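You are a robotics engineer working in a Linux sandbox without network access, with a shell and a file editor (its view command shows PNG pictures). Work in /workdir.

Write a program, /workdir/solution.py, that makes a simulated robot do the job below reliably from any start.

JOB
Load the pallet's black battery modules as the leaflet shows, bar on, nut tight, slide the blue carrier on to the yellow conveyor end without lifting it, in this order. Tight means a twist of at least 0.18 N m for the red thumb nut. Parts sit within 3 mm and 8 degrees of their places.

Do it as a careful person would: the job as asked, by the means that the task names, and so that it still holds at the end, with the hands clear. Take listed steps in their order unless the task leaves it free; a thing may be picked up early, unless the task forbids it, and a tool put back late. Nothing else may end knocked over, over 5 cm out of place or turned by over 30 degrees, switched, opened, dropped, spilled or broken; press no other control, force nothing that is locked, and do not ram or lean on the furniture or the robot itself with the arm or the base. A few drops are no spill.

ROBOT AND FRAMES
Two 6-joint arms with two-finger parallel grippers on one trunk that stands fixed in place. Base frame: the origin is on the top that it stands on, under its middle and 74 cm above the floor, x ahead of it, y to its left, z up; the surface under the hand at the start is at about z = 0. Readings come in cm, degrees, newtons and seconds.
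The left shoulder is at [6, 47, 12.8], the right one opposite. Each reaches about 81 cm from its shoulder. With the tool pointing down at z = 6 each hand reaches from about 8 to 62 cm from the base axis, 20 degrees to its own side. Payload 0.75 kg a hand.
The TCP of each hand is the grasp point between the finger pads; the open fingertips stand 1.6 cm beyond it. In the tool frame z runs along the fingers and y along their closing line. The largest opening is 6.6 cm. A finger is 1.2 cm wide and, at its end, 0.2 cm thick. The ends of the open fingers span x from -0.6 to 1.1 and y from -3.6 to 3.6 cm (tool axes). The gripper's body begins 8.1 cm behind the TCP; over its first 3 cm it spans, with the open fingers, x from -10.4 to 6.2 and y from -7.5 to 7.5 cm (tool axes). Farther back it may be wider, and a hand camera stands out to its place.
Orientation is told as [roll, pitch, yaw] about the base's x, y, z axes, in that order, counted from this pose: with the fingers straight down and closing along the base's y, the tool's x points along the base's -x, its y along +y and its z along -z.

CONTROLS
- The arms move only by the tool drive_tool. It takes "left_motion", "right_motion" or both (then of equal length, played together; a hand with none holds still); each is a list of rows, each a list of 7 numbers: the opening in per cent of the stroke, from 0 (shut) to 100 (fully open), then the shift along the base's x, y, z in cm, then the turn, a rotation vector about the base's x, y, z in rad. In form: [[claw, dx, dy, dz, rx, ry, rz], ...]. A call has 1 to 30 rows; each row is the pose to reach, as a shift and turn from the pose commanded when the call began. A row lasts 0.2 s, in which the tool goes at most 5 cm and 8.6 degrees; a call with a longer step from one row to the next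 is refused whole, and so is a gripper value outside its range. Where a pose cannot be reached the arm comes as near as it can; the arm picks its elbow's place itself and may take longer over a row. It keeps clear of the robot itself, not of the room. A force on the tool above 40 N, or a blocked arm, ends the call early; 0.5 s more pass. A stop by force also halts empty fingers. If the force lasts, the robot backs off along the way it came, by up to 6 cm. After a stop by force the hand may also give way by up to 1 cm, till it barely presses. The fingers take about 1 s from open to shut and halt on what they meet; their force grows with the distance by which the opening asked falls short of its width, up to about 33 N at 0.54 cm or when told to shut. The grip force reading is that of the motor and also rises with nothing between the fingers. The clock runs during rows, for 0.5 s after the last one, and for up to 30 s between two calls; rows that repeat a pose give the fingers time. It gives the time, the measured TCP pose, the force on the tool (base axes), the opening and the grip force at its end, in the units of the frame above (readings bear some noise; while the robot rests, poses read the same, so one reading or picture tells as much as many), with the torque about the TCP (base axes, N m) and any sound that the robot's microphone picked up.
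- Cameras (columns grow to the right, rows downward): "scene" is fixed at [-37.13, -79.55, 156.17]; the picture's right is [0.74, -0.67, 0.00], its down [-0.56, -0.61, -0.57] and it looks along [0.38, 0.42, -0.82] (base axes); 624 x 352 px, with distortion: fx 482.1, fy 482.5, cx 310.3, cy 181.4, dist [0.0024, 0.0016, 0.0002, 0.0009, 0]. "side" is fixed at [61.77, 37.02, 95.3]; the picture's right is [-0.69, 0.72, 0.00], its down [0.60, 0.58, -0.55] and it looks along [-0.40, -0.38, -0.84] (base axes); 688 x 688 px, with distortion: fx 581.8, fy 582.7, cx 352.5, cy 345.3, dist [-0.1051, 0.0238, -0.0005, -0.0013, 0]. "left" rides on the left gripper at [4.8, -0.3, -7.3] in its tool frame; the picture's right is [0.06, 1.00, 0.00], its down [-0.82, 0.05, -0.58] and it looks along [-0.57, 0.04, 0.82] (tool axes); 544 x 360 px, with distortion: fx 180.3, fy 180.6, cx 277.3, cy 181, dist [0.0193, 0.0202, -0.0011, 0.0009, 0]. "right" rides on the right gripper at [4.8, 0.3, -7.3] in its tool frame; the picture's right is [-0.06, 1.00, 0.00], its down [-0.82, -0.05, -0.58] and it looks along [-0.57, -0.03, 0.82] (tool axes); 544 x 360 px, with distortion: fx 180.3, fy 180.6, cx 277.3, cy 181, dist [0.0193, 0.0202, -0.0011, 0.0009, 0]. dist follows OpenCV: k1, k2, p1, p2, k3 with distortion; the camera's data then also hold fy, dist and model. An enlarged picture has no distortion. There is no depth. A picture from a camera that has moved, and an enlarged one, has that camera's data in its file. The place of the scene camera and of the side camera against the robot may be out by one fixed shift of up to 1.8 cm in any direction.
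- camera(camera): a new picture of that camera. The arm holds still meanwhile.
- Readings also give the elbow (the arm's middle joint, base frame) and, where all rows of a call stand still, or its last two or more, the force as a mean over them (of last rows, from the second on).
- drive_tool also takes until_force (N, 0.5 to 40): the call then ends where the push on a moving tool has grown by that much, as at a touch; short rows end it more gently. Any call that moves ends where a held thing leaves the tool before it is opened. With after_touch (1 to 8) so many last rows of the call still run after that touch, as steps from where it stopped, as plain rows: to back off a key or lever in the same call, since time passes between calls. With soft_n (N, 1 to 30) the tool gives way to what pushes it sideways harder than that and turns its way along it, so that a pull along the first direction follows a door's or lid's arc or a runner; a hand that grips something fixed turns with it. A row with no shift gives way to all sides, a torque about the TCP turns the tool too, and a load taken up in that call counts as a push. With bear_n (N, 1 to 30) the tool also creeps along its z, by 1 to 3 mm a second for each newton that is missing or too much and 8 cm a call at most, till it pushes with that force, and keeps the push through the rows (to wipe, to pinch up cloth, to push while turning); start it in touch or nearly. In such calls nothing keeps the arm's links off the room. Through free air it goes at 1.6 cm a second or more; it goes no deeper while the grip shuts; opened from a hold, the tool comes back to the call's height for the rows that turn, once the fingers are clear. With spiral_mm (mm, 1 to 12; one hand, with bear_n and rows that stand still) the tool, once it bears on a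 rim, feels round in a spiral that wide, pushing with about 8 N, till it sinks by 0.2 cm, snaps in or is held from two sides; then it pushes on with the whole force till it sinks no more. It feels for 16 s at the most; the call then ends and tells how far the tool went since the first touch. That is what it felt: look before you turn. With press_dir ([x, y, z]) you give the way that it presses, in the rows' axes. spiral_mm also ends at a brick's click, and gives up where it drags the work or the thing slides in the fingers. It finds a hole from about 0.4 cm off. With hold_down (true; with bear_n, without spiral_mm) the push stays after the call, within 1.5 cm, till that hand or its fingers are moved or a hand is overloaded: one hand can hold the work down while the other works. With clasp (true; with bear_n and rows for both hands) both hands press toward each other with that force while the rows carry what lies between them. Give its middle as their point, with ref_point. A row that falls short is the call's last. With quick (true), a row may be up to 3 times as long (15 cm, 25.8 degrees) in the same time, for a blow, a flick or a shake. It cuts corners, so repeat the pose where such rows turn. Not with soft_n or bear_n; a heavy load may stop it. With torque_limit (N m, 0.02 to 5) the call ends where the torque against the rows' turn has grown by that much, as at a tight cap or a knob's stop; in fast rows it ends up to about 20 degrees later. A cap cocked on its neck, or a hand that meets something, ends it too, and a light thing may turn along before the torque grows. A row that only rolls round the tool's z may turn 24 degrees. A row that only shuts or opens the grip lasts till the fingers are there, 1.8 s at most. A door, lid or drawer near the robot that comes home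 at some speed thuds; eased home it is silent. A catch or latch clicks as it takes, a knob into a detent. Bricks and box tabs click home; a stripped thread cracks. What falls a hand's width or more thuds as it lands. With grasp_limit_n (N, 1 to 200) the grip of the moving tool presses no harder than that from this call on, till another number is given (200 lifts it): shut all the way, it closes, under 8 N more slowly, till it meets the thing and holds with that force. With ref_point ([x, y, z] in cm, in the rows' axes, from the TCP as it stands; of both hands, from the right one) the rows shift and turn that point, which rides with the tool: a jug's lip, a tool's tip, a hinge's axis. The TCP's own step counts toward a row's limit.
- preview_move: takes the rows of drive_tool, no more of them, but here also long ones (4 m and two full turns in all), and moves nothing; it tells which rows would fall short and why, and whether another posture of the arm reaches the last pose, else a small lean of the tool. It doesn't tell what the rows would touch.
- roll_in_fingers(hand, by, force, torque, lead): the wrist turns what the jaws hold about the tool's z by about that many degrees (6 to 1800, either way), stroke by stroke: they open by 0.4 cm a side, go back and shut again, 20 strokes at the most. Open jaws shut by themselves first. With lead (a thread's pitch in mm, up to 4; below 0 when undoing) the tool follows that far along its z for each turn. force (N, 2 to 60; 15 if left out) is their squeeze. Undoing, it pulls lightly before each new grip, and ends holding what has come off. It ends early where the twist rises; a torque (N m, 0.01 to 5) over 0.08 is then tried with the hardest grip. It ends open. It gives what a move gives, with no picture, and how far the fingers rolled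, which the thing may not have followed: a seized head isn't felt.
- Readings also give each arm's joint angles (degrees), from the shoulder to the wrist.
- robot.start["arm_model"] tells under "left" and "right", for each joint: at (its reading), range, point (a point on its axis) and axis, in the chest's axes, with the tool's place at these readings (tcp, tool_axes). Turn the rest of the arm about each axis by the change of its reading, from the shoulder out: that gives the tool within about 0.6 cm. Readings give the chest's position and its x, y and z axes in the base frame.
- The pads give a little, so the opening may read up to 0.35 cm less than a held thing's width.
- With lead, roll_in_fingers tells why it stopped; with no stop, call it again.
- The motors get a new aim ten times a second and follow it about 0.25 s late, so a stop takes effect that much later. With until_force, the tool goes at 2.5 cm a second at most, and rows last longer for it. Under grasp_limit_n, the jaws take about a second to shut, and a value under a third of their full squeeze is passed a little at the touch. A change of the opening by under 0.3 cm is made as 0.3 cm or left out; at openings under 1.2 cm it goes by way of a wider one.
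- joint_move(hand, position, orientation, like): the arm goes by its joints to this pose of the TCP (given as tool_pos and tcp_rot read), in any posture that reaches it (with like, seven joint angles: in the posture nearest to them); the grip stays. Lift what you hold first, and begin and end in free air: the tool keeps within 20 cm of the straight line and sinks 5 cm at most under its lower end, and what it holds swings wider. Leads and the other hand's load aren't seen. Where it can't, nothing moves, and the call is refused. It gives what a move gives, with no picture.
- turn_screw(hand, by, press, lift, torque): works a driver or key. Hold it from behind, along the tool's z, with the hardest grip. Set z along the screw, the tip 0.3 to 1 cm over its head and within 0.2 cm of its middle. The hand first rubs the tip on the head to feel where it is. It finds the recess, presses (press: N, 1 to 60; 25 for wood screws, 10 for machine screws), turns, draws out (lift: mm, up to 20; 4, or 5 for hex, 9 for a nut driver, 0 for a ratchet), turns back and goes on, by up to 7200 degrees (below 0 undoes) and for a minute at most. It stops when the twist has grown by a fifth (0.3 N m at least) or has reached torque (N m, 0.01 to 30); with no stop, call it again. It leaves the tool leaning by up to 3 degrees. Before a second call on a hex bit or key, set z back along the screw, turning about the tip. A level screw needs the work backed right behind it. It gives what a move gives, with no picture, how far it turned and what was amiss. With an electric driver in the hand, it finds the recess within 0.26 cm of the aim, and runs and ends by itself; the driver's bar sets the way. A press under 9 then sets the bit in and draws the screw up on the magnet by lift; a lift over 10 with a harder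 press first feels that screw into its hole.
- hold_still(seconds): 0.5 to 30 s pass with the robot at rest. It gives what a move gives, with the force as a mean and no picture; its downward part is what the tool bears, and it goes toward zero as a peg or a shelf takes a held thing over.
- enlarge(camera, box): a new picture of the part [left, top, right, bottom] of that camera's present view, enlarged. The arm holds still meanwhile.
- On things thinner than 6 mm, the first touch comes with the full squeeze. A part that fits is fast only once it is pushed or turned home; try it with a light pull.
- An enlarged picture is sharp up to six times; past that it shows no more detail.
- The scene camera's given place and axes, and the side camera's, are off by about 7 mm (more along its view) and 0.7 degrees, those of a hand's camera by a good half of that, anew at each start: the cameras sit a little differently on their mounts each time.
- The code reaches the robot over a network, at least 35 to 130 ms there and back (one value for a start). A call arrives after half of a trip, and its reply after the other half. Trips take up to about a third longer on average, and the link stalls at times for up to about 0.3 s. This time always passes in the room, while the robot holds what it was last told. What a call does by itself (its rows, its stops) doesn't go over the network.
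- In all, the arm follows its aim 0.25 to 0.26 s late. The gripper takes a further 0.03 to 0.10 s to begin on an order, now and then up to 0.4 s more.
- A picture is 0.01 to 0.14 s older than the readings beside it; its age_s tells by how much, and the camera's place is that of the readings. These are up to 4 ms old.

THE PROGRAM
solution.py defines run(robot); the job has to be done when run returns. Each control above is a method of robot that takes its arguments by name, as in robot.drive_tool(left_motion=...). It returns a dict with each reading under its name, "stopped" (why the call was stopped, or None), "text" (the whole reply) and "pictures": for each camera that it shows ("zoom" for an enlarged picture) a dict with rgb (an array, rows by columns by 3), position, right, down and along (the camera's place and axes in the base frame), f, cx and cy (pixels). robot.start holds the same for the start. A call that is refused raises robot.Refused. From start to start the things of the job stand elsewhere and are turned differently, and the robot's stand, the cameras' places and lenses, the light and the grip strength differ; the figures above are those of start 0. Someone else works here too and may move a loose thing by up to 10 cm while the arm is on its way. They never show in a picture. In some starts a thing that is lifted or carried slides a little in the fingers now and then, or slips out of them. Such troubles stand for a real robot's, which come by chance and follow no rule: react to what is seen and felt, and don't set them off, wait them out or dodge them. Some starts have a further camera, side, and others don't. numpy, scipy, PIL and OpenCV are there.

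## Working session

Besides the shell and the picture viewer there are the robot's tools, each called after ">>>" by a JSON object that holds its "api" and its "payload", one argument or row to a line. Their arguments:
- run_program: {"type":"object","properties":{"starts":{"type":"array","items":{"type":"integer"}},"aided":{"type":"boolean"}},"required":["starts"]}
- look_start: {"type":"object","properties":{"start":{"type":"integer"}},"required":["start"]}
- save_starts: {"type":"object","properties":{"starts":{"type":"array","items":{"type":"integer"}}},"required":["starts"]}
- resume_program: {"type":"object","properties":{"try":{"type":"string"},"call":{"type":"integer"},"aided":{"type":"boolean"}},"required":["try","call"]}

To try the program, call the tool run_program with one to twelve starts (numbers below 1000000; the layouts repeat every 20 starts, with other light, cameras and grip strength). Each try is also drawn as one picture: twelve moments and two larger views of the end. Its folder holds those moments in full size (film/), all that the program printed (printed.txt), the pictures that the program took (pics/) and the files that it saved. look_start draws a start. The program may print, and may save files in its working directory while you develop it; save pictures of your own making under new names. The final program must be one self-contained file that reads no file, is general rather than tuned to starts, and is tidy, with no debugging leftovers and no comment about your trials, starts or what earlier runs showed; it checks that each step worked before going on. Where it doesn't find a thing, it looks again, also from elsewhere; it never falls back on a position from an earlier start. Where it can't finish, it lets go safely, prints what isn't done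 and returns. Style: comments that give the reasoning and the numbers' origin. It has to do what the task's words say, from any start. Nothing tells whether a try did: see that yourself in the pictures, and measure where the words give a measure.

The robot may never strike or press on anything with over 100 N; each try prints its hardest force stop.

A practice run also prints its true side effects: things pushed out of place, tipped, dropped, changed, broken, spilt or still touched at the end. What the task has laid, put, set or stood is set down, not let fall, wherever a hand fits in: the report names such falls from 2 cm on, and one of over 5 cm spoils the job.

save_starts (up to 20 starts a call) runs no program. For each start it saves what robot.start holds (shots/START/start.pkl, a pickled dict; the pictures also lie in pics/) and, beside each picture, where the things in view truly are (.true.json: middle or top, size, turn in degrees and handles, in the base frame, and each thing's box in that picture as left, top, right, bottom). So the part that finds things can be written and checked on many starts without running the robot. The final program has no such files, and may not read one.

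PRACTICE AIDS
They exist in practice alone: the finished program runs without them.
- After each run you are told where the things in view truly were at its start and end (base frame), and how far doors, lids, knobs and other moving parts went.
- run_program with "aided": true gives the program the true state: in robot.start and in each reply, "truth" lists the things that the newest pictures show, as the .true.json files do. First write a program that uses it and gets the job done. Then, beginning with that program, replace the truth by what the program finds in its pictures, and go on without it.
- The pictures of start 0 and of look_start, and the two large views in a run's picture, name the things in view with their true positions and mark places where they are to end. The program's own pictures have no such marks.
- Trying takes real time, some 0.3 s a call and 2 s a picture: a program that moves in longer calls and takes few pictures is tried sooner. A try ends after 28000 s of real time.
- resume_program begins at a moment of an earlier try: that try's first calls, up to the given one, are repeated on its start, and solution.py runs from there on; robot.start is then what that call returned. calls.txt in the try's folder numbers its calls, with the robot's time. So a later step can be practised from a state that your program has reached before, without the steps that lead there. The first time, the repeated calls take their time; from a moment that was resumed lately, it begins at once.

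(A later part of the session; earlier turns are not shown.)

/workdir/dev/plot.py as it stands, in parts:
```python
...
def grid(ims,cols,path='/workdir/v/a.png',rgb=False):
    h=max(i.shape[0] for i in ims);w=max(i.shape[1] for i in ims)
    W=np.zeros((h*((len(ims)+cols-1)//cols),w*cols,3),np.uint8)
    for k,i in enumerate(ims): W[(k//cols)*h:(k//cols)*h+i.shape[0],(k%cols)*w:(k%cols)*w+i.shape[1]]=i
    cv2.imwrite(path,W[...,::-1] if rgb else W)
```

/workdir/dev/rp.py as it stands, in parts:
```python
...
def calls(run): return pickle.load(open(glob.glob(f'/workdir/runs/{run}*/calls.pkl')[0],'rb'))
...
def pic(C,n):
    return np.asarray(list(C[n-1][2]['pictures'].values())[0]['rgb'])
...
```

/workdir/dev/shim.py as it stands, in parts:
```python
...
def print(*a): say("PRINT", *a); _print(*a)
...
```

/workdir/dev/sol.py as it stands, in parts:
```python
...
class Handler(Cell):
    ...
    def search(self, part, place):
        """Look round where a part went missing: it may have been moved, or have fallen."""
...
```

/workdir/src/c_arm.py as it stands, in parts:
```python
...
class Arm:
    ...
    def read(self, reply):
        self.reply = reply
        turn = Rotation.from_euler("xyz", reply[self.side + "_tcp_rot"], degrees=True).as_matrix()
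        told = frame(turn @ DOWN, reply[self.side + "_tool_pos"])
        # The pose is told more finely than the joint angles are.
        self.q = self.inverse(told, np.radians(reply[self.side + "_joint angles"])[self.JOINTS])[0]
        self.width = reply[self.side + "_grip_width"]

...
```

>>> {"api": "run_program", "payload": {
  "starts": [117,118,119,120,121,122,123]
}}

```text
start 117: the program ran to its end; ended at 582 s after 383 calls; force stops 0; side effects: none; picture: runs/030_start117/film.png
truly, at the start (base frame, cm): compact battery module middle [26.1, 28.7, 8.3], turned -117.0 degrees; compact battery module middle [25.0, 22.0, 8.3], turned -68.0 degrees; compact battery module middle [23.6, 15.5, 8.3], turned -136.0 degrees; compact battery module middle [22.4, 8.7, 8.3], turned -103.0 degrees; compact battery module middle [17.3, 30.2, 8.3], turned -86.0 degrees; compact battery module middle [16.0, 23.6, 8.3], turned -95.0 degrees; compact battery module middle [15.0, 16.9, 8.3], turned -117.0 degrees; compact battery module middle [13.9, 10.1, 8.3], turned -127.0 degrees; hold-down bar middle [47.4, -29.3, 5.5], turned -86.0 degrees; red thumb nut middle [48.5, -45.8, 5.7], turned -86.0 degrees; blue carrier middle [32.5, -15.2, 10.4], turned -90.0 degrees; shallow cardboard tray middle [20.0, 19.5, 5.0], turned -100.0 degrees; conveyor roller middle [32.5, -29.3, 3.0], turned to 0.0 degrees (shut 0.0, open 360.0); quarter pallet middle [20.0, 19.5, 1.8], turned -100.0 degrees; conveyor roller middle [32.5, -34.3, 3.0], turned to 0.0 degrees (shut 0.0, open 360.0); conveyor roller middle [32.5, -39.4, 3.0], turned to 0.0 degrees (shut 0.0, open 360.0)
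truly, at the end (base frame, cm): compact battery module middle [28.4, -45.3, 9.7], turned -90.0 degrees; compact battery module middle [36.4, -38.7, 9.7], turned -90.0 degrees; compact battery module middle [36.5, -51.9, 9.7], turned -90.0 degrees; compact battery module middle [36.4, -58.5, 9.7], turned -90.0 degrees; compact battery module middle [28.5, -38.8, 9.7], turned -90.0 degrees; compact battery module middle [28.4, -51.9, 9.7], turned -90.0 degrees; compact battery module middle [28.5, -58.6, 9.7], turned -90.0 degrees; compact battery module middle [36.5, -45.2, 9.7], turned -91.0 degrees; hold-down bar middle [32.4, -48.6, 14.5], turned -90.0 degrees; red thumb nut middle [32.5, -48.6, 15.7], turned -127.0 degrees; blue carrier middle [32.5, -48.6, 10.4], turned -90.0 degrees; conveyor roller middle [32.5, -39.4, 3.0], turned to 1023.0 degrees (shut 0.0, open 360.0); conveyor roller middle [32.5, -44.4, 3.0], turned to 791.4 degrees (shut 0.0, open 360.0); conveyor roller middle [32.5, -34.3, 3.0], turned to 1198.6 degrees (shut 0.0, open 360.0); conveyor roller middle [32.5, -49.5, 3.0], turned to 561.0 degrees (shut 0.0, open 360.0); conveyor roller middle [32.5, -29.3, 3.0], turned to 1204.7 degrees (shut 0.0, open 360.0)
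truly, parts that move: conveyor roller turns from 0 (shut) to 360 (open) degrees: 0 at the start, 0 to 1204.7 on the way, 1204.7 at the end; conveyor roller turns from 0 (shut) to 360 (open) degrees: 0 at the start, 0 to 1198.6 on the way, 1198.6 at the end; conveyor roller turns from 0 (shut) to 360 (open) degrees: 0 at the start, 0 to 1023 on the way, 1023 at the end; conveyor roller turns from 0 (shut) to 360 (open) degrees: 0 at the start, 0 to 791.4 on the way, 791.4 at the end; conveyor roller turns from 0 (shut) to 360 (open) degrees: 0 at the start, 0 to 561 on the way, 561 at the end; conveyor roller turns from 0 (shut) to 360 (open) degrees: -0 at the start, -9.2 to 4.3 on the way, -1.6 at the end; conveyor roller turns from 0 (shut) to 360 (open) degrees: -0 at the start, -9.7 to 3.9 on the way, -2.1 at the end; conveyor roller turns from 0 (shut) to 360 (open) degrees: -0 at the start, -0 to 20.4 on the way, 20.4 at the end
Calibrated on 10 pictures, with a misfit of 1.0 sigma.
The nut is down on the bar, and tight with 0.34 N m.
The carrier stands on the yellow end, against the stop.

start 118: the program ran to its end; ended at 615 s after 410 calls; force stops 0; side effects: none; picture: runs/030_start118/film.png
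truly, at the start (base frame, cm): compact battery module middle [34.7, 32.7, 8.3], turned -103.0 degrees; compact battery module middle [35.2, 25.9, 8.3], turned -55.0 degrees; compact battery module middle [35.3, 19.2, 8.3], turned -122.0 degrees; compact battery module middle [35.7, 12.4, 8.3], turned -90.0 degrees; compact battery module middle [25.7, 32.1, 8.3], turned -72.0 degrees; compact battery module middle [26.1, 25.3, 8.3], turned -82.0 degrees; compact battery module middle [26.6, 18.6, 8.3], turned -104.0 degrees; compact battery module middle [27.1, 11.7, 8.3], turned -114.0 degrees; hold-down bar middle [48.6, -31.2, 5.5], turned -100.0 degrees; red thumb nut middle [45.7, -47.4, 5.7], turned -100.0 degrees; blue carrier middle [32.5, -15.2, 10.4], turned -90.0 degrees; shallow cardboard tray middle [30.9, 22.2, 5.0], turned -86.0 degrees; quarter pallet middle [30.9, 22.2, 1.8], turned -86.0 degrees; conveyor roller middle [32.5, -29.3, 3.0], turned to 0.0 degrees (shut 0.0, open 360.0); conveyor roller middle [32.5, -34.3, 3.0], turned to 0.0 degrees (shut 0.0, open 360.0); conveyor roller middle [32.5, -39.4, 3.0], turned to 0.0 degrees (shut 0.0, open 360.0)
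truly, at the end (base frame, cm): compact battery module middle [28.6, -38.8, 9.7], turned -91.0 degrees; compact battery module middle [28.6, -51.9, 9.7], turned -90.0 degrees; compact battery module middle [36.7, -45.3, 9.7], turned -90.0 degrees; compact battery module middle [36.6, -58.5, 9.7], turned -92.0 degrees; compact battery module middle [28.5, -45.2, 9.7], turned -89.0 degrees; compact battery module middle [28.7, -58.5, 9.7], turned -90.0 degrees; compact battery module middle [36.6, -38.6, 9.7], turned -90.0 degrees; compact battery module middle [36.5, -51.8, 9.7], turned -90.0 degrees; hold-down bar middle [32.6, -48.6, 14.5], turned -90.0 degrees; red thumb nut middle [32.6, -48.6, 15.7], turned -144.0 degrees; blue carrier middle [32.6, -48.6, 10.4], turned -90.0 degrees; conveyor roller middle [32.5, -39.4, 3.0], turned to 1018.3 degrees (shut 0.0, open 360.0); conveyor roller middle [32.5, -44.4, 3.0], turned to 787.4 degrees (shut 0.0, open 360.0); conveyor roller middle [32.5, -34.3, 3.0], turned to 1203.4 degrees (shut 0.0, open 360.0); conveyor roller middle [32.5, -49.5, 3.0], turned to 557.7 degrees (shut 0.0, open 360.0); conveyor roller middle [32.5, -29.3, 3.0], turned to 1204.9 degrees (shut 0.0, open 360.0)
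truly, parts that move: conveyor roller turns from 0 (shut) to 360 (open) degrees: 0 at the start, 0 to 1204.9 on the way, 1204.9 at the end; conveyor roller turns from 0 (shut) to 360 (open) degrees: 0 at the start, 0 to 1203.4 on the way, 1203.4 at the end; conveyor roller turns from 0 (shut) to 360 (open) degrees: 0 at the start, 0 to 1018.3 on the way, 1018.3 at the end; conveyor roller turns from 0 (shut) to 360 (open) degrees: 0 at the start, 0 to 787.5 on the way, 787.4 at the end; conveyor roller turns from 0 (shut) to 360 (open) degrees: 0 at the start, 0 to 557.7 on the way, 557.7 at the end; conveyor roller turns from 0 (shut) to 360 (open) degrees: -0 at the start, -7.3 to -0 on the way, -1.1 at the end; conveyor roller turns from 0 (shut) to 360 (open) degrees: -0 at the start, -4.4 to 1.8 on the way, 1.8 at the end; conveyor roller turns from 0 (shut) to 360 (open) degrees: -4.4 at the start, -4.4 to 1.8 on the way, 1.8 at the end
Calibrated on 10 pictures, with a misfit of 0.6 sigma.
The module: it slipped out of the fingers.
The module: it slipped out of the fingers.
The nut is down on the bar, and tight with 0.27 N m.
The carrier stands on the yellow end, against the stop.

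start 119: the program ran to its end; ended at 552 s after 369 calls; force stops 0; side effects: none; picture: runs/030_start119/film.png
truly, at the start (base frame, cm): compact battery module middle [50.3, 36.9, 8.3], turned -111.0 degrees; compact battery module middle [49.9, 30.1, 8.3], turned -62.0 degrees; compact battery module middle [49.2, 23.4, 8.3], turned -130.0 degrees; compact battery module middle [48.6, 16.6, 8.3], turned -98.0 degrees; compact battery module middle [41.4, 37.5, 8.3], turned -80.0 degrees; compact battery module middle [40.8, 30.7, 8.3], turned -89.0 degrees; compact battery module middle [40.5, 24.0, 8.3], turned -111.0 degrees; compact battery module middle [40.0, 17.1, 8.3], turned -122.0 degrees; hold-down bar middle [48.9, -16.9, 5.5], turned -87.0 degrees; red thumb nut middle [49.8, -33.4, 5.7], turned -87.0 degrees; blue carrier middle [32.5, -5.2, 10.4], turned -90.0 degrees; conveyor roller middle [32.5, -19.3, 3.0], turned to 0.0 degrees (shut 0.0, open 360.0); conveyor roller middle [32.5, -24.3, 3.0], turned to 0.0 degrees (shut 0.0, open 360.0); conveyor roller middle [32.5, -29.4, 3.0], turned to 0.0 degrees (shut 0.0, open 360.0); bar rest middle [49.1, -20.9, 2.5], turned -87.0 degrees; conveyor roller middle [32.5, -34.4, 3.0], turned to 0.0 degrees (shut 0.0, open 360.0)
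truly, at the end (base frame, cm): compact battery module middle [28.6, -28.7, 9.7], turned -90.0 degrees; compact battery module middle [28.7, -41.9, 9.7], turned -90.0 degrees; compact battery module middle [36.7, -28.7, 9.7], turned -90.0 degrees; compact battery module middle [36.7, -41.8, 9.7], turned -90.0 degrees; compact battery module middle [28.7, -35.3, 9.7], turned -90.0 degrees; compact battery module middle [28.6, -48.6, 9.7], turned -90.0 degrees; compact battery module middle [36.6, -35.2, 9.7], turned -89.0 degrees; compact battery module middle [36.7, -48.5, 9.7], turned -91.0 degrees; hold-down bar middle [32.7, -38.6, 14.5], turned -90.0 degrees; red thumb nut middle [32.6, -38.6, 15.7], turned -125.0 degrees; blue carrier middle [32.6, -38.6, 10.4], turned -90.0 degrees; conveyor roller middle [32.5, -39.5, 3.0], turned to 558.7 degrees (shut 0.0, open 360.0); conveyor roller middle [32.5, -44.5, 3.0], turned to 328.7 degrees (shut 0.0, open 360.0); conveyor roller middle [32.5, -34.4, 3.0], turned to 788.7 degrees (shut 0.0, open 360.0); conveyor roller middle [32.5, -49.6, 3.0], turned to 99.0 degrees (shut 0.0, open 360.0); conveyor roller middle [32.5, -29.4, 3.0], turned to 1019.9 degrees (shut 0.0, open 360.0)
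truly, parts that move: conveyor roller turns from 0 (shut) to 360 (open) degrees: 0 at the start, 0 to 0 on the way, 0 at the end; conveyor roller turns from 0 (shut) to 360 (open) degrees: 0 at the start, 0 to 0 on the way, 0 at the end; conveyor roller turns from 0 (shut) to 360 (open) degrees: 0 at the start, 0 to 1020 on the way, 1019.9 at the end; conveyor roller turns from 0 (shut) to 360 (open) degrees: 0 at the start, 0 to 788.7 on the way, 788.7 at the end; conveyor roller turns from 0 (shut) to 360 (open) degrees: 0 at the start, 0 to 558.8 on the way, 558.7 at the end; conveyor roller turns from 0 (shut) to 360 (open) degrees: 0 at the start, 0 to 328.7 on the way, 328.7 at the end; conveyor roller turns from 0 (shut) to 360 (open) degrees: 0 at the start, 0 to 99.1 on the way, 99 at the end; conveyor roller turns from 0 (shut) to 360 (open) degrees: -0 at the start, -0 to 11 on the way, 11 at the end
Calibrated on 10 pictures, with a misfit of 0.6 sigma.
The nut is down on the bar, and tight with 0.27 N m.
The carrier stands on the yellow end, against the stop.

start 120: the program ran to its end; ended at 681 s after 474 calls; force stops 0; side effects: none; picture: runs/030_start120/film.png
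truly, at the start (base frame, cm): compact battery module middle [40.2, 34.3, 8.3], turned -109.0 degrees; compact battery module middle [40.0, 27.5, 8.3], turned -60.0 degrees; compact battery module middle [39.5, 20.8, 8.3], turned -128.0 degrees; compact battery module middle [39.2, 14.0, 8.3], turned -95.0 degrees; compact battery module middle [31.2, 34.6, 8.3], turned -78.0 degrees; compact battery module middle [30.9, 27.8, 8.3], turned -87.0 degrees; compact battery module middle [30.8, 21.1, 8.3], turned -109.0 degrees; compact battery module middle [30.6, 14.2, 8.3], turned -119.0 degrees; hold-down bar middle [42.7, -28.5, 5.5], turned -83.0 degrees; red thumb nut middle [44.7, -44.9, 5.7], turned -83.0 degrees; blue carrier middle [27.5, -10.2, 10.4], turned -90.0 degrees; shallow cardboard tray middle [35.3, 24.3, 5.0], turned -92.0 degrees; quarter pallet middle [35.3, 24.3, 1.8], turned -92.0 degrees; conveyor roller middle [27.5, -24.3, 3.0], turned to 0.0 degrees (shut 0.0, open 360.0); conveyor roller middle [27.5, -29.3, 3.0], turned to 0.0 degrees (shut 0.0, open 360.0); loading leaflet middle [58.8, 7.6, 13.3], turned -96.0 degrees
truly, at the end (base frame, cm): compact battery module middle [23.5, -7.6, 9.7], turned -90.0 degrees; compact battery module middle [23.6, -20.8, 9.7], turned -90.0 degrees; compact battery module middle [31.5, -7.6, 9.7], turned -90.0 degrees; compact battery module middle [26.7, 5.8, 7.6], turned -20.0 degrees; compact battery module middle [23.6, -14.1, 9.7], turned -90.0 degrees; compact battery module middle [31.5, -0.9, 9.7], turned -90.0 degrees; compact battery module middle [31.6, -14.1, 9.7], turned -90.0 degrees; compact battery module middle [31.5, -20.7, 9.7], turned -90.0 degrees; hold-down bar middle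 [42.7, -28.5, 5.5], turned -83.0 degrees; red thumb nut middle [44.7, -44.9, 5.7], turned -83.0 degrees; blue carrier middle [27.5, -10.8, 10.4], turned -90.0 degrees; conveyor roller middle [27.5, -39.4, 3.0], turned to 0.0 degrees (shut 0.0, open 360.0); conveyor roller middle [27.5, -44.5, 3.0], turned to 0.0 degrees (shut 0.0, open 360.0); conveyor roller middle [27.5, -34.4, 3.0], turned to 0.0 degrees (shut 0.0, open 360.0); conveyor roller middle [27.5, -49.5, 3.0], turned to 0.0 degrees (shut 0.0, open 360.0); conveyor roller middle [27.5, -29.3, 3.0], turned to 0.0 degrees (shut 0.0, open 360.0)
truly, parts that move: conveyor roller turns from 0 (shut) to 360 (open) degrees: 0 at the start, 0 to 0 on the way, 0 at the end; conveyor roller turns from 0 (shut) to 360 (open) degrees: 0 at the start, 0 to 0 on the way, 0 at the end; conveyor roller turns from 0 (shut) to 360 (open) degrees: 0 at the start, 0 to 0 on the way, 0 at the end; conveyor roller turns from 0 (shut) to 360 (open) degrees: 0 at the start, 0 to 0 on the way, 0 at the end; conveyor roller turns from 0 (shut) to 360 (open) degrees: 0 at the start, 0 to 0 on the way, 0 at the end; conveyor roller turns from 0 (shut) to 360 (open) degrees: 0 at the start, 0 to 0 on the way, 0 at the end; conveyor roller turns from 0 (shut) to 360 (open) degrees: -0 at the start, -0 to 46.5 on the way, 46.5 at the end; conveyor roller turns from 0 (shut) to 360 (open) degrees: -0 at the start, -0 to 42.1 on the way, 42.1 at the end
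Calibrated on 10 pictures, with a misfit of 0.8 sigma.
The module: it slipped out of the fingers.
Stopped: no module is to be seen. Not done: loading the modules, putting the bar on, tightening the nut, sliding the carrier.

start 121: the program ran to its end; ended at 600 s after 396 calls; force stops 0; side effects: none; picture: runs/030_start121/film.png
truly, at the start (base frame, cm): compact battery module middle [34.0, 31.6, 8.3], turned -104.0 degrees; compact battery module middle [34.4, 24.8, 8.3], turned -56.0 degrees; compact battery module middle [34.4, 18.1, 8.3], turned -123.0 degrees; compact battery module middle [34.7, 11.2, 8.3], turned -91.0 degrees; compact battery module middle [25.0, 31.1, 8.3], turned -73.0 degrees; compact battery module middle [25.2, 24.3, 8.3], turned -83.0 degrees; compact battery module middle [25.7, 17.6, 8.3], turned -105.0 degrees; compact battery module middle [26.1, 10.7, 8.3], turned -115.0 degrees; hold-down bar middle [46.5, -39.4, 5.5], turned -85.0 degrees; red thumb nut middle [47.9, -55.9, 5.7], turned -85.0 degrees; blue carrier middle [32.5, -15.2, 10.4], turned -90.0 degrees; shallow cardboard tray middle [30.0, 21.2, 5.0], turned -87.0 degrees; quarter pallet middle [30.0, 21.2, 1.8], turned -87.0 degrees; conveyor roller middle [32.5, -29.3, 3.0], turned to 0.0 degrees (shut 0.0, open 360.0); conveyor roller middle [32.5, -34.3, 3.0], turned to 0.0 degrees (shut 0.0, open 360.0); conveyor roller middle [32.5, -39.4, 3.0], turned to 0.0 degrees (shut 0.0, open 360.0)
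truly, at the end (base frame, cm): compact battery module middle [28.4, -38.8, 9.7], turned -90.0 degrees; compact battery module middle [28.4, -51.9, 9.7], turned -90.0 degrees; compact battery module middle [36.4, -45.3, 9.7], turned -90.0 degrees; compact battery module middle [36.5, -58.5, 9.7], turned -90.0 degrees; compact battery module middle [28.4, -45.3, 9.7], turned -90.0 degrees; compact battery module middle [28.4, -58.5, 9.7], turned -90.0 degrees; compact battery module middle [36.4, -38.8, 9.7], turned -90.0 degrees; compact battery module middle [36.4, -51.9, 9.7], turned -90.0 degrees; hold-down bar middle [32.4, -48.6, 14.5], turned -90.0 degrees; red thumb nut middle [32.4, -48.6, 15.7], turned -122.0 degrees; blue carrier middle [32.4, -48.6, 10.4], turned -90.0 degrees; conveyor roller middle [32.5, -39.4, 3.0], turned to 1022.3 degrees (shut 0.0, open 360.0); conveyor roller middle [32.5, -44.4, 3.0], turned to 791.4 degrees (shut 0.0, open 360.0); conveyor roller middle [32.5, -34.3, 3.0], turned to 1203.5 degrees (shut 0.0, open 360.0); conveyor roller middle [32.5, -49.5, 3.0], turned to 560.3 degrees (shut 0.0, open 360.0); conveyor roller middle [32.5, -29.3, 3.0], turned to 1205.7 degrees (shut 0.0, open 360.0)
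truly, parts that move: conveyor roller turns from 0 (shut) to 360 (open) degrees: 0 at the start, 0 to 1205.7 on the way, 1205.7 at the end; conveyor roller turns from 0 (shut) to 360 (open) degrees: 0 at the start, 0 to 1203.5 on the way, 1203.5 at the end; conveyor roller turns from 0 (shut) to 360 (open) degrees: 0 at the start, 0 to 1022.4 on the way, 1022.3 at the end; conveyor roller turns from 0 (shut) to 360 (open) degrees: 0 at the start, 0 to 791.5 on the way, 791.4 at the end; conveyor roller turns from 0 (shut) to 360 (open) degrees: 0 at the start, 0 to 560.3 on the way, 560.3 at the end; conveyor roller turns from 0 (shut) to 360 (open) degrees: -0 at the start, -8.4 to 14.2 on the way, 1 at the end; conveyor roller turns from 0 (shut) to 360 (open) degrees: -0 at the start, -8.9 to 13.9 on the way, 0.6 at the end; conveyor roller turns from 0 (shut) to 360 (open) degrees: -0 at the start, -0 to 20.6 on the way, 16.4 at the end
Calibrated on 10 pictures, with a misfit of 0.8 sigma.
The module: it is no longer where it was.
The nut is down on the bar, and tight with 0.26 N m.
The carrier stands on the yellow end, against the stop.

start 122: the program ran to its end; ended at 638 s after 420 calls; force stops 0; side effects: none; picture: runs/030_start122/film.png
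truly, at the start (base frame, cm): compact battery module middle [25.6, 31.1, 8.3], turned -96.0 degrees; compact battery module middle [27.0, 24.4, 8.3], turned -47.0 degrees; compact battery module middle [28.0, 17.8, 8.3], turned -115.0 degrees; compact battery module middle [29.3, 11.0, 8.3], turned -82.0 degrees; compact battery module middle [16.8, 29.3, 8.3], turned -65.0 degrees; compact battery module middle [18.0, 22.6, 8.3], turned -74.0 degrees; compact battery module middle [19.5, 16.1, 8.3], turned -96.0 degrees; compact battery module middle [20.8, 9.3, 8.3], turned -106.0 degrees; hold-down bar middle [49.8, -35.8, 5.5], turned -97.0 degrees; red thumb nut middle [47.6, -52.2, 5.7], turned -97.0 degrees; blue carrier middle [32.5, -15.2, 10.4], turned -90.0 degrees; shallow cardboard tray middle [23.2, 20.2, 5.0], turned -79.0 degrees; conveyor roller middle [32.5, -29.3, 3.0], turned to 0.0 degrees (shut 0.0, open 360.0); quarter pallet middle [23.2, 20.2, 1.8], turned -79.0 degrees; conveyor roller middle [32.5, -34.3, 3.0], turned to 0.0 degrees (shut 0.0, open 360.0); conveyor roller middle [32.5, -39.4, 3.0], turned to 0.0 degrees (shut 0.0, open 360.0)
truly, at the end (base frame, cm): compact battery module middle [28.6, -38.6, 9.7], turned -90.0 degrees; compact battery module middle [28.6, -52.0, 9.7], turned -90.0 degrees; compact battery module middle [36.7, -45.3, 9.7], turned -90.0 degrees; compact battery module middle [36.6, -58.6, 9.7], turned -90.0 degrees; compact battery module middle [28.6, -45.4, 9.7], turned -90.0 degrees; compact battery module middle [28.7, -58.5, 9.7], turned -90.0 degrees; compact battery module middle [36.6, -38.8, 9.7], turned -89.0 degrees; compact battery module middle [36.7, -52.0, 9.7], turned -90.0 degrees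; hold-down bar middle [32.7, -48.7, 14.5], turned -90.0 degrees; red thumb nut middle [32.6, -48.6, 15.7], turned -138.0 degrees; blue carrier middle [32.6, -48.6, 10.4], turned -90.0 degrees; conveyor roller middle [32.5, -39.4, 3.0], turned to 1021.2 degrees (shut 0.0, open 360.0); conveyor roller middle [32.5, -44.4, 3.0], turned to 791.8 degrees (shut 0.0, open 360.0); conveyor roller middle [32.5, -34.3, 3.0], turned to 1200.4 degrees (shut 0.0, open 360.0); conveyor roller middle [32.5, -49.5, 3.0], turned to 562.4 degrees (shut 0.0, open 360.0); conveyor roller middle [32.5, -29.3, 3.0], turned to 1205.7 degrees (shut 0.0, open 360.0)
truly, parts that move: conveyor roller turns from 0 (shut) to 360 (open) degrees: 0 at the start, 0 to 1205.7 on the way, 1205.7 at the end; conveyor roller turns from 0 (shut) to 360 (open) degrees: 0 at the start, 0 to 1200.4 on the way, 1200.4 at the end; conveyor roller turns from 0 (shut) to 360 (open) degrees: 0 at the start, 0 to 1021.3 on the way, 1021.2 at the end; conveyor roller turns from 0 (shut) to 360 (open) degrees: 0 at the start, 0 to 791.8 on the way, 791.8 at the end; conveyor roller turns from 0 (shut) to 360 (open) degrees: 0 at the start, 0 to 562.5 on the way, 562.4 at the end; conveyor roller turns from 0 (shut) to 360 (open) degrees: -0 at the start, -9.7 to 3.5 on the way, -5.4 at the end; conveyor roller turns from 0 (shut) to 360 (open) degrees: -0 at the start, -6.4 to 7.8 on the way, 7.8 at the end; conveyor roller turns from 0 (shut) to 360 (open) degrees: -0 at the start, -0 to 18.8 on the way, 18.8 at the end
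Calibrated on 10 pictures, with a misfit of 1.0 sigma.
The nut is down on the bar, and tight with 0.27 N m.
The carrier stands on the yellow end, against the stop.

start 123: the program ran to its end; ended at 498 s after 340 calls; force stops 0; side effects: none; picture: runs/030_start123/film.png
truly, at the start (base frame, cm): compact battery module middle [41.3, 40.9, 8.3], turned -130.0 degrees; compact battery module middle [38.8, 34.6, 8.3], turned -81.0 degrees; compact battery module middle [35.9, 28.6, 8.3], turned -149.0 degrees; compact battery module middle [33.2, 22.3, 8.3], turned -116.0 degrees; compact battery module middle [33.1, 44.4, 8.3], turned -99.0 degrees; compact battery module middle [30.3, 38.2, 8.3], turned -108.0 degrees; compact battery module middle [27.9, 31.9, 8.3], turned -130.0 degrees; compact battery module middle [25.2, 25.6, 8.3], turned -140.0 degrees; hold-down bar middle [44.7, -27.3, 5.5], turned -90.0 degrees; red thumb nut middle [44.8, -43.8, 5.7], turned -90.0 degrees; blue carrier middle [27.5, -0.2, 10.4], turned -90.0 degrees; conveyor roller middle [27.5, -14.3, 3.0], turned to 0.0 degrees (shut 0.0, open 360.0); shallow cardboard tray middle [33.2, 33.3, 5.0], turned -113.0 degrees; conveyor roller middle [27.5, -19.3, 3.0], turned to 0.0 degrees (shut 0.0, open 360.0); quarter pallet middle [33.2, 33.3, 1.8], turned -113.0 degrees; conveyor roller middle [27.5, -24.4, 3.0], turned to 0.0 degrees (shut 0.0, open 360.0)
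truly, at the end (base frame, cm): compact battery module middle [23.4, -30.3, 9.7], turned -90.0 degrees; compact battery module middle [23.4, -43.5, 9.7], turned -90.0 degrees; compact battery module middle [31.4, -30.3, 9.7], turned -90.0 degrees; compact battery module middle [31.4, -43.5, 9.7], turned -90.0 degrees; compact battery module middle [23.4, -23.7, 9.7], turned -93.0 degrees; compact battery module middle [23.4, -36.9, 9.7], turned -91.0 degrees; compact battery module middle [31.4, -23.6, 9.7], turned -90.0 degrees; compact battery module middle [31.4, -36.9, 9.7], turned -90.0 degrees; hold-down bar middle [27.4, -33.6, 14.5], turned -90.0 degrees; red thumb nut middle [27.3, -33.6, 15.7], turned -130.0 degrees; blue carrier middle [27.3, -33.6, 10.4], turned -90.0 degrees; conveyor roller middle [27.5, -39.5, 3.0], turned to 329.8 degrees (shut 0.0, open 360.0); conveyor roller middle [27.5, -44.6, 3.0], turned to 98.4 degrees (shut 0.0, open 360.0); conveyor roller middle [27.5, -34.5, 3.0], turned to 561.7 degrees (shut 0.0, open 360.0); shallow cardboard tray middle [33.2, 33.3, 5.0], turned -113.0 degrees; conveyor roller middle [27.5, -29.4, 3.0], turned to 792.9 degrees (shut 0.0, open 360.0)
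truly, parts that move: conveyor roller turns from 0 (shut) to 360 (open) degrees: 0 at the start, 0 to 0 on the way, 0 at the end; conveyor roller turns from 0 (shut) to 360 (open) degrees: 0 at the start, 0 to 0 on the way, 0 at the end; conveyor roller turns from 0 (shut) to 360 (open) degrees: 0 at the start, 0 to 1024.2 on the way, 1024.2 at the end; conveyor roller turns from 0 (shut) to 360 (open) degrees: 0 at the start, 0 to 329.8 on the way, 329.8 at the end; conveyor roller turns from 0 (shut) to 360 (open) degrees: 0 at the start, 0 to 98.4 on the way, 98.4 at the end; conveyor roller turns from 0 (shut) to 360 (open) degrees: 0 at the start, 0 to 561.7 on the way, 561.7 at the end; conveyor roller turns from 0 (shut) to 360 (open) degrees: 0 at the start, 0 to 792.9 on the way, 792.9 at the end; conveyor roller turns from 0 (shut) to 360 (open) degrees: -0 at the start, -8.9 to 7.5 on the way, 0.1 at the end
Calibrated on 10 pictures, with a misfit of 0.9 sigma.
The nut is down on the bar, and tight with 0.29 N m.
The carrier stands on the yellow end, against the stop.
```

```bash
cd /workdir; grep -n "slipped" -B12 -A45 runs/030_start120/log.txt | cut -c1-190; ls runs/030_start120/film
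```

```text
75-[ 61] move r t=93 to [ 31.71 -19.89  12.98] h40.9 t0.9 err [-0.    0.05  0.03] 0.1deg F[-3.  -1.1  9. ] w4.49
76-[ 62] grip r 5.5 -> 5.5 f0.1
77-[ 63] move r t=96 to [ 31.72 -19.87  16.82] h40.9 t0.6 err [ 0.02 -0.05 -0.33] 0.4deg F[ 1.2  0.4 -3.3] w5.5
78-[ 64] move r t=99 to [ 25.   -41.02  27.  ] h-0.0 t0.0 err [-0.13  0.01  0.04] 0.2deg F[3.8 1.8 2.2] w5.5
79-[ 65] move l t=102 to [39.68 13.48 16.28] h-42.0 t0.0 err [-0.07  0.03  0.3 ] 0.4deg F[ 2.3 -0.8  2. ] w5.46
80-[ 66] note module 29/0.63 23/0.52 35/0.49 28/0.39 35/0.49 23/0.32 25/0.68 18/0.49
81-        [39.74 20.58 12.71] h-38.0 t0.0
82-        [39.4  13.72 12.71] h-6.0 t0.0
83-[ 67] move l t=104 to [39.62 13.52 11.71] h-42.0 t0.0 err [-0.03  0.04 -0.64] 1.0deg F[ 1.2 -1.4  2.1] w5.46
84-[ 68] move l t=105 to [39.62 13.52 11.71] h-42.0 t0.0 err [-0.05  0.07 -0.14] 0.4deg F[ 2.9 -4.3  0.1] w5.46
85-[ 69] grip l 3.7 -> 4.45 f26.2
86-[ 70] STOPPED drive_tool stopped in row 9 (left hand): the held thing left the tool; the commanded pose is now the measured one
87:[ 70] PRINT The module: it slipped out of the fingers.
88-[ 71] grip l 5.5 -> 5.46 f0.1
89-[ 72] move l t=112 to [25.47  4.25 19.99] h-39.2 t0.3 err [-0.03  0.02 -0.4 ] 0.2deg F[-1.8  2.6 -3.1] w6.55
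90-[ 73] renew_command l unsure False slack [ 0.02  0.57 -0.45 -0.09  0.14  0.16]
91-[ 74] move l t=115 to [25.47  4.38 29.91] h-0.0 t0.0 err [ 0.1  -0.06 -0.38] 0.5deg F[-3.5  8.  -5. ] w6.55
92-[ 75] note module 51/0.71 44/0.61 47/0.65 42/0.58 70/0.97 66/0.92 44/0.61 31/0.43
93-[ 76] move l t=117 to [14.47  4.38 29.91] h-0.0 t0.0 err [ 0.02 -0.   -0.19] 0.4deg F[ 2.9 -7.4  5. ] w6.55
94-[ 77] note module 45/0.62 35/0.49 55/0.76 46/0.64 36/0.80 34/0.77 43/0.81 41/0.77
95-[ 78] move l t=119 to [29.62  4.38 31.75] h-0.0 t18.0 err [ 0.09 -0.03 -0.25] 0.3deg F[-3.   6.7 -5.5] w6.55
96-[ 79] note module 43/0.60 33/0.46 39/0.54 29/0.40 38/0.53 31/0.43 41/0.57 39/0.54
97-[ 80] move l t=122 to [25.   40.98 27.  ] h-0.0 t0.0 err [-0.11  0.03  0.06] 0.3deg F[ 3.4 -1.1  2.3] w6.55
98-[ 81] move r t=125 to [ 25.2  -11.21  30.16] h-0.0 t0.0 err [ 0.25  0.11 -0.52] 0.9deg F[-3.3 -4.8 -5.1] w6.59
99-[ 82] note module 46/0.64 39/0.54 58/0.81 45/0.62 29/0.40 25/0.35 52/0.72 38/0.53
100-[ 83] move r t=128 to [ 25.   -41.02  27.  ] h-0.0 t0.0 err [-0.05  0.02 -0.2 ] 0.5deg F[3.1 1.4 2.1] w6.59
101-[ 84] move l t=130 to [25.47 19.38 29.91] h-0.0 t0.0 err [ 0.06 -0.06 -0.34] 0.5deg F[-2.4  3.1 -4.3] w6.55
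102-[ 85] note module 57/0.79 50/0.69 40/0.56 39/0.54 33/0.52 26/0.43 41/0.57 37/0.51
103-        [31.09 20.93 12.54] h-20.0 t0.0
104-        [31.2  27.71 12.56] h3.0 t0.0
105-        [39.8  20.59 12.57] h-38.0 t0.0
106-[ 86] move l t=133 to [23.46  4.38 29.91] h-0.0 t0.0 err [ 0.05 -0.03 -0.26] 0.6deg F[-3.2  7.7 -5.2] w6.55
107-[ 87] note fallen module 39/0.51 39/0.51 43/0.57 42/0.55 27/0.36 35/0.46 33/0.43 25/0.33
108-[ 88] move l t=135 to [12.46  4.38 29.91] h-0.0 t0.0 err [ 0.04 -0.09 -0.24] 0.2deg F[ 1.4 -8.2  4.6] w6.55
109-[ 89] note fallen module 46/0.61 43/0.57 16/0.35 30/0.59 29/0.57 26/0.68 26/0.68 31/0.41
110-[ 90] move l t=137 to [27.84  4.38 31.07] h-0.0 t12.0 err [-0.04 -0.08 -0.34] 0.4deg F[-3.4  7.6 -5.7] w6.55
111-[ 91] note fallen module 39/0.51 33/0.43 19/0.39 29/0.38 34/0.45 33/0.43 35/0.46 32/0.42
112-[ 92] move l t=140 to [25.   40.98 27.  ] h-0.0 t0.0 err [-0.1   0.04  0.19] 0.4deg F[ 3.5 -1.7  1.4] w6.55
113-[ 93] move r t=143 to [ 23.2  -11.21  30.16] h-0.0 t0.0 err [ 0.13  0.13 -0.56] 0.9deg F[-1.9 -5.4 -3.7] w6.59
114-[ 94] note fallen module 38/0.50 38/0.50 28/0.37 24/0.33 25/0.33 26/0.42 25/0.40 27/0.36
115-[ 95] move r t=146 to [ 25.   -41.02  27.  ] h-0.0 t0.0 err [ 0.02  0.08 -0.13] 0.4deg F[3.8 1.6 2.4] w6.59
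116-[ 96] move l t=148 to [23.46 19.38 29.91] h-0.0 t0.0 err [ 0.07 -0.01 -0.4 ] 0.6deg F[-1.1  4.  -3.2] w6.55
117-[ 97] note fallen module 29/0.64 28/0.62 27/0.38 28/0.48 27/0.47 31/0.41 29/0.38 17/0.35
118-[ 98] move l t=152 to [31.29 20.7  16.24] h-50.0 t0.0 err [-0.05  0.01 -0.27] 0.5deg F[ 0.3 -0.5  2.8] w5.46
119-[ 99] note module 53/0.74 45/0.62 36/0.90 33/0.82 35/0.49 28/0.39 20/0.28 34/0.47
120-        [31.09 20.86 12.73] h-20.0 t0.0
121-        [31.2  27.6  12.74] h2.0 t0.0
122-[100] move l t=154 to [31.28 20.63 11.73] h-50.0 t0.0 err [-0.1   0.11  0.02] 0.3deg F[ 0.3 -0.3  3. ] w5.46
123-[101] grip l 3.7 -> 4.47 f26.4
124-[102] move l t=159 to [14.36 -3.08 16.47] h-30.0 t0.3 err [-0.03 -0.01 -0.25] 0.4deg F[-0.9  8.5 -4.7] w4.47
125-[103] see_held module 68/0.99 68/0.99 17/0.25 68/0.99 68/0.99 [14.14 -3.07 17.29] h-0.0 t0.6 inhand [ 0.25 -0.06 -1.07] d[ 0.09 -0.07 -0.1 ] [-0.3  0.1 -0. ] 
126-[104] move l t=160 to [14.47 -3.08  9.03] h-30.0 t0.1 err [ 0.01  0.03 -0.07] 0.3deg F[-0.1 -1.5 -0.2] w4.47
127-[105] move l t=162 to [14.47 -3.08  7.18] h-30.0 t0.1 err [-0.05 -0.09  0.43] 0.4deg F[-0.1 -1.3 12.7] w4.47
128-[106] move l t=163 to [14.42 -3.17  7.61] h-29.8 t0.4 err [ 0.01 -0.    0.01] 0.2deg F[-0.1 -1.2  7.6] w4.47
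129-[107] grip l 5.5 -> 5.46 f0.1
130-[108] move l t=166 to [14.4  -3.18 11.62] h-29.5 t0.5 err [-0.02  0.1  -0.66] 0.7deg F[-0.7  1.7 -2.8] w5.46
131-[109] move l t=171 to [25.   40.98 27.  ] h-0.0 t0.0 err [-0.14  0.08  0.08] 0.4deg F[-0.4 -0.7 -3. ] w5.46
132-[110] move r t=175 to [14.17 -2.79 12.38] h90.2 t0.0 err [ 0.04  0.   -0.43] 1.1deg F[-0.2  1.5  2.5] w5.5
00_0s.png
01_23s.png
02_59s.png
03_87s.png
04_125s.png
05_159s.png
06_231s.png
07_293s.png
08_408s.png
09_506s.png
10_634s.png
11_681s.png
```

View /workdir/runs/030_start120/film.png

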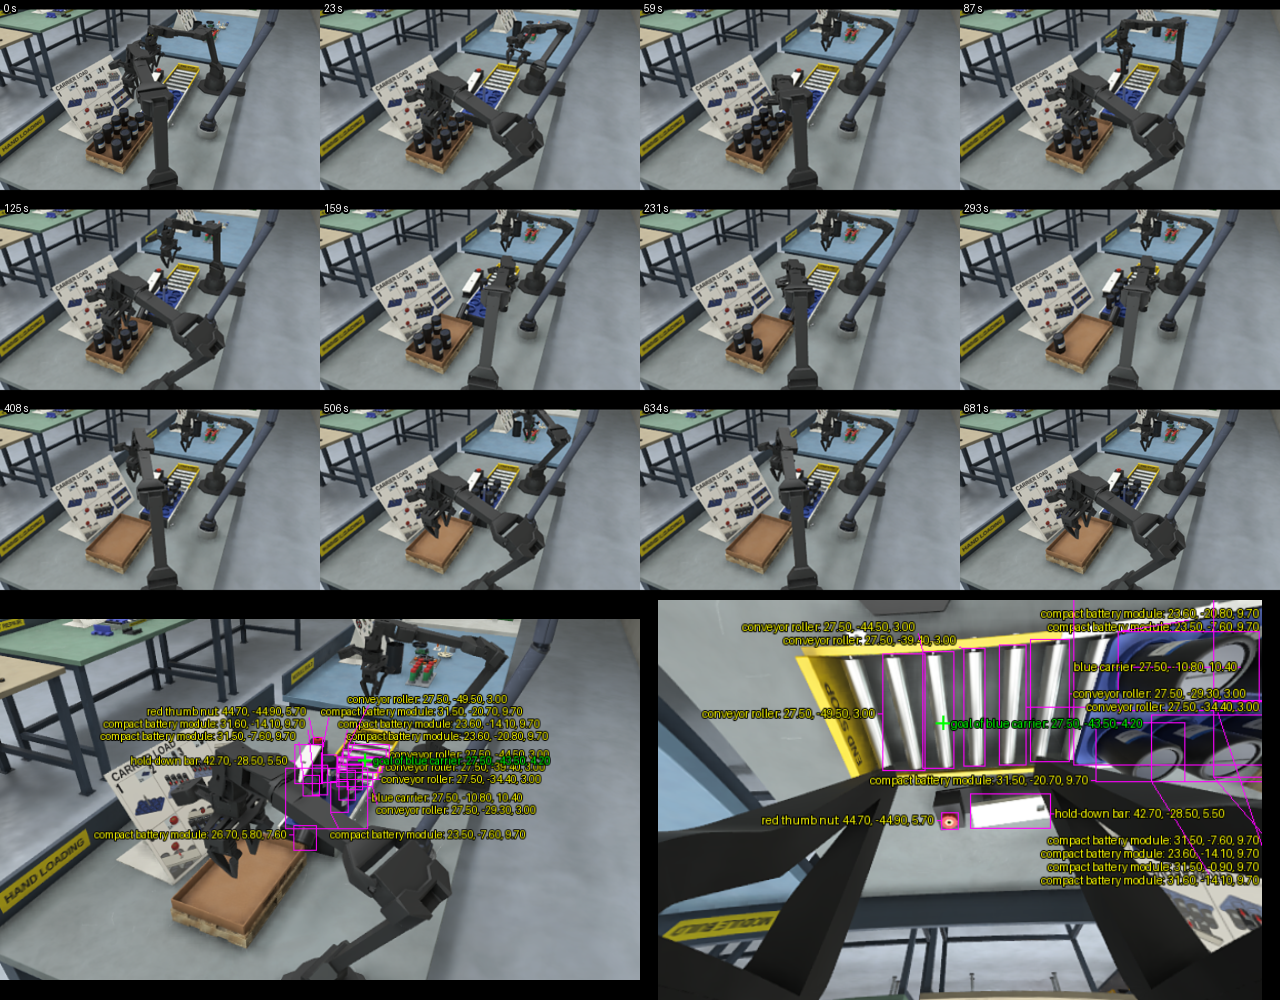

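```bash
cd /workdir/dev; python3 - <<'E'
from rp import *
start,C=calls('030_start120')
ims=[]
for n in (75,77,79,82,85,87):
    im=pic(C,n);im=(255*(im/255)**.7).astype(np.uint8).copy();cv2.putText(im,str(n),(5,20),0,.6,(255,255,0),2);ims.append(im);print(im.shape)
grid(ims,3,rgb=True)
E
```

```text
(358, 544, 3)
(358, 544, 3)
(358, 544, 3)
(358, 544, 3)
(358, 544, 3)
(358, 544, 3)
```

View /workdir/v/a.png

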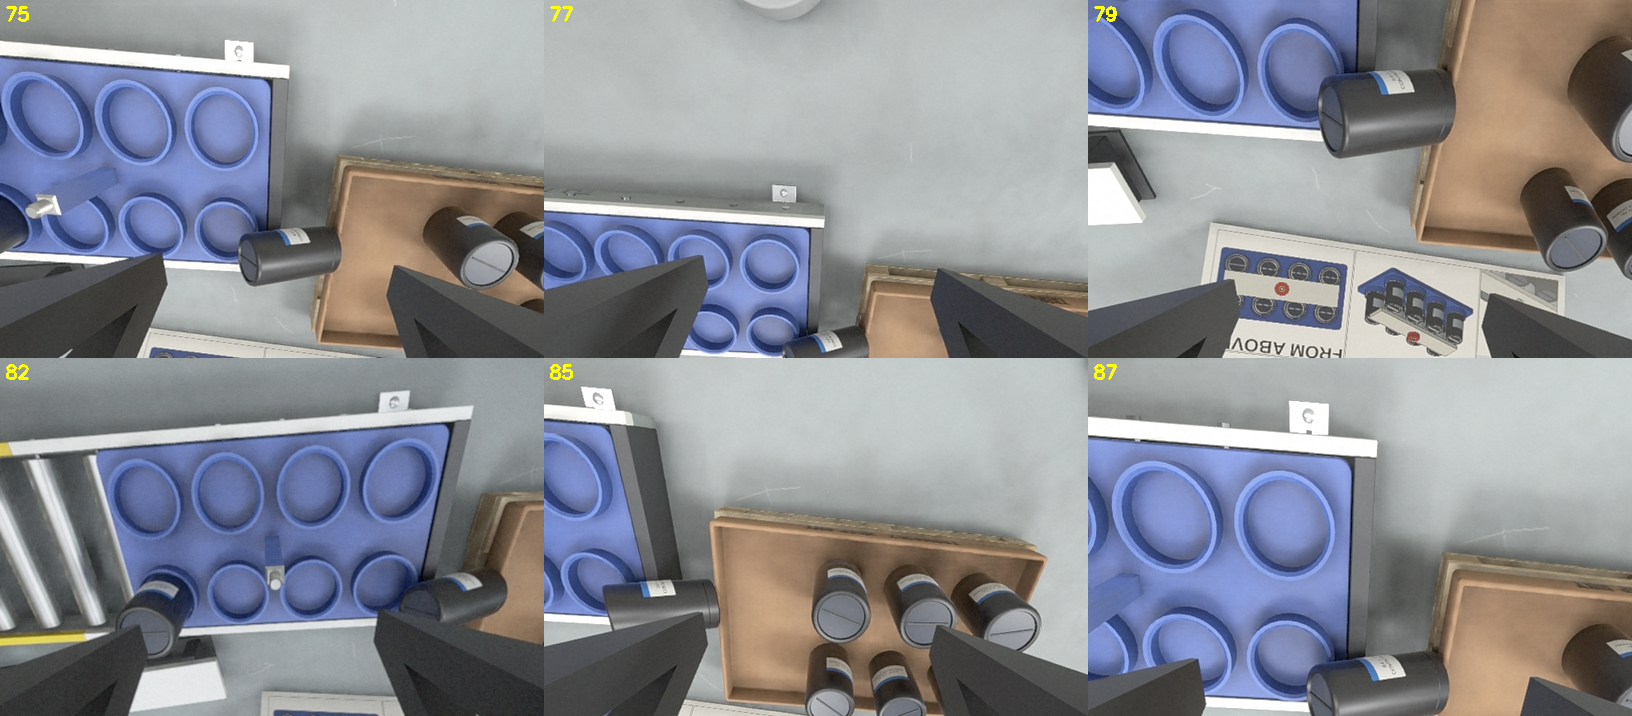

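```bash
cd /workdir; for f in runs/02[3489]_*/log.txt runs/030_*/log.txt; do python3 - $f <<'E'
import sys,re
L=open(sys.argv[1]).read().split('\n')
for i,l in enumerate(L):
    if 'left the tool' in l:
        src=[x for x in L[max(0,i-4):i] if ' move ' in x][-1]
        after=[x for x in L[i:i+6] if ' move ' in x][0]
        nxt=[]
        for j in range(i,min(i+80,len(L))):
            if 'see_held' in L[j]: break
            if 'note fallen' in L[j] and L[j+1].startswith('     '): nxt.append('F'+L[j+1].strip()[:22])
        g=lambda s:re.search(r'to (\[.*?\])',s).group(1)
        print(sys.argv[1][5:17],l[:5],re.search(r'row \d+ \(\w',l).group(0),g(src),'->',g(after),nxt[:1])
E
done; cat dev/mkresume.py | head -40; sed -n 70,100p dev/shim.py
```

```text
024_start100 [191] row 6 (l [31.66 34.4  11.81] -> [30.24 27.1  19.99] []
024_start101 [125] row 5 (l [25.86 17.89 11.75] -> [27.31 14.69 19.99] []
024_start102 [ 89] row 6 (r [14.92 -2.91  7.93] -> [14.94 -2.55 23.84] []
024_start105 [196] row 11 (l [25.57 21.31 11.71] -> [15.72 -1.76 19.99] []
028_start106 [ 45] row 6 (l [36.17 26.2  11.83] -> [31.64 19.81 19.99] []
028_start109 [ 91] row 5 (l [33.19 33.13 11.26] -> [32.93 28.5  19.99] []
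029_start113 [180] row 6 (r [15.3  -2.9   7.62] -> [18.29 -4.32 19.99] []
029_start114 [ 77] row 5 (l [21.37 12.66 11.68] -> [20.5  10.6  19.99] []
030_start118 [ 57] row 7 (r [15.07 -2.99  7.58] -> [15.14 -3.29 25.83] []
030_start118 [211] row 5 (l [25.86 31.8  11.79] -> [24.75 27.58 19.99] []
030_start120 [ 70] row 9 (l [39.62 13.52 11.71] -> [25.47  4.25 19.99] []
"""mkresume.py run step|call [next]: dev/state.py lets solution.py go on from the start of Job.<step> (or own call number) in that run."""
import sys,copy,base64,zlib; sys.path.insert(0,'/workdir/dev')
from rp import *
run,step=sys.argv[1:3]
m=load(run); snap={}
def plain(o,skip): return {k:copy.deepcopy(v) for k,v in vars(o).items() if k not in skip}
def take(s):
    snap.update(call=len(m.CALLS),arms=[plain(a,('robot','whole','reply')) for a in s.arms],
        job=plain(s,('robot','arms','left','right','module','bar','nut','fallen')),loose=[p.loose for p in (s.module,s.bar,s.nut)])
if step.isdigit():
    replay(run,m=m,stop=int(step)); take(m.JOB); step=sys.argv[3]
else:
    def g(s,*a): take(s); raise End
    setattr(m.Job,step,g); replay(run,m=m)
if hasattr(m,'SNAP'): snap['start']=m.SNAP['start']; snap['call']+=m.SNAP['call']
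else:
    st=calls(run)[0]
    snap['start']={k:v for k,v in st.items() if k not in('pictures','truth','text')}
    snap['start']['pictures']={n:{k:(v if k!='rgb' else np.asarray(v).shape) for k,v in p.items()} for n,p in st['pictures'].items()}
blob=base64.b64encode(zlib.compress(pickle.dumps(snap))).decode()
open('/workdir/dev/state.py','w').write(f'''

import base64, zlib
SNAP = pickle.loads(zlib.decompress(base64.b64decode({blob!r})))
_init = Job.__init__
def init(s, robot):
    now = robot.start
    st = dict(SNAP["start"]); st["pictures"] = {{n: dict(p, rgb=np.zeros(p["rgb"])) for n, p in st["pictures"].items()}}
    robot.start = st
    _init(s, robot)
    for arm, d in zip(s.arms, SNAP["arms"]):
        vars(arm).update(d)
        if "t" in now: arm.reply = now
    vars(s).update(SNAP["job"])
    for p, l in zip((s.module, s.bar, s.nut), SNAP["loose"]): p.loose = l
Job.__init__ = init
for name in ("get_ready", "load_modules", "fit_bar", "fit_nut", "send_off"):
    if name == {step!r}: break
    setattr(Job, name, lambda s: None)
''')
Handler.see_held = see_held
wrap(Cell, "see_stud", lambda s, r, *a, **k: FS() + f" {r} " + P(s.carrier) + true("carrier", s.carrier[:3,3] + (0,0,3.3)))
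wrap(Cell, "find_again", lambda s, r, *a, **k: FS() + " " + P(s.carrier) + true("carrier", s.carrier[:3,3] + (0,0,3.3)))
wrap(Job, "follow_nut", lambda s, r, *a, **k: FS() + " " + P(s.carrier) + true("carrier", s.carrier[:3,3] + (0,0,3.3)))
wrap(Job, "see_nut", lambda s, r, *a, **k: FS() + " " + P(r) + tr(s.nut, r))
wrap(Fallen, "brass", lambda s, r, *a: f"{r:.2f}")
wrap(Handler, "stand_up", lambda s, r, *a: str(r))
wrap(Job, "find_end", lambda s, r, *a, **k: FS() + " " + P(r))
wrap(Job, "check_module", lambda s, r, p, v: FS() + f" {p} {p in s.loaded}")
_print = print
def print(*a): say("PRINT", *a); _print(*a)
_run = run
KEEP = True
def run(robot, save=True):
    global KEEP; KEEP = not save
    try: _run(Rec(robot))
    except Exception: say(traceback.format_exc()); print(traceback.format_exc()[-900:])
    if save:
        open("log.txt", "w").write("\n".join(LOG) + "\n")
        pickle.dump((dict(robot.start), CALLS), open("calls.pkl", "wb"))
```

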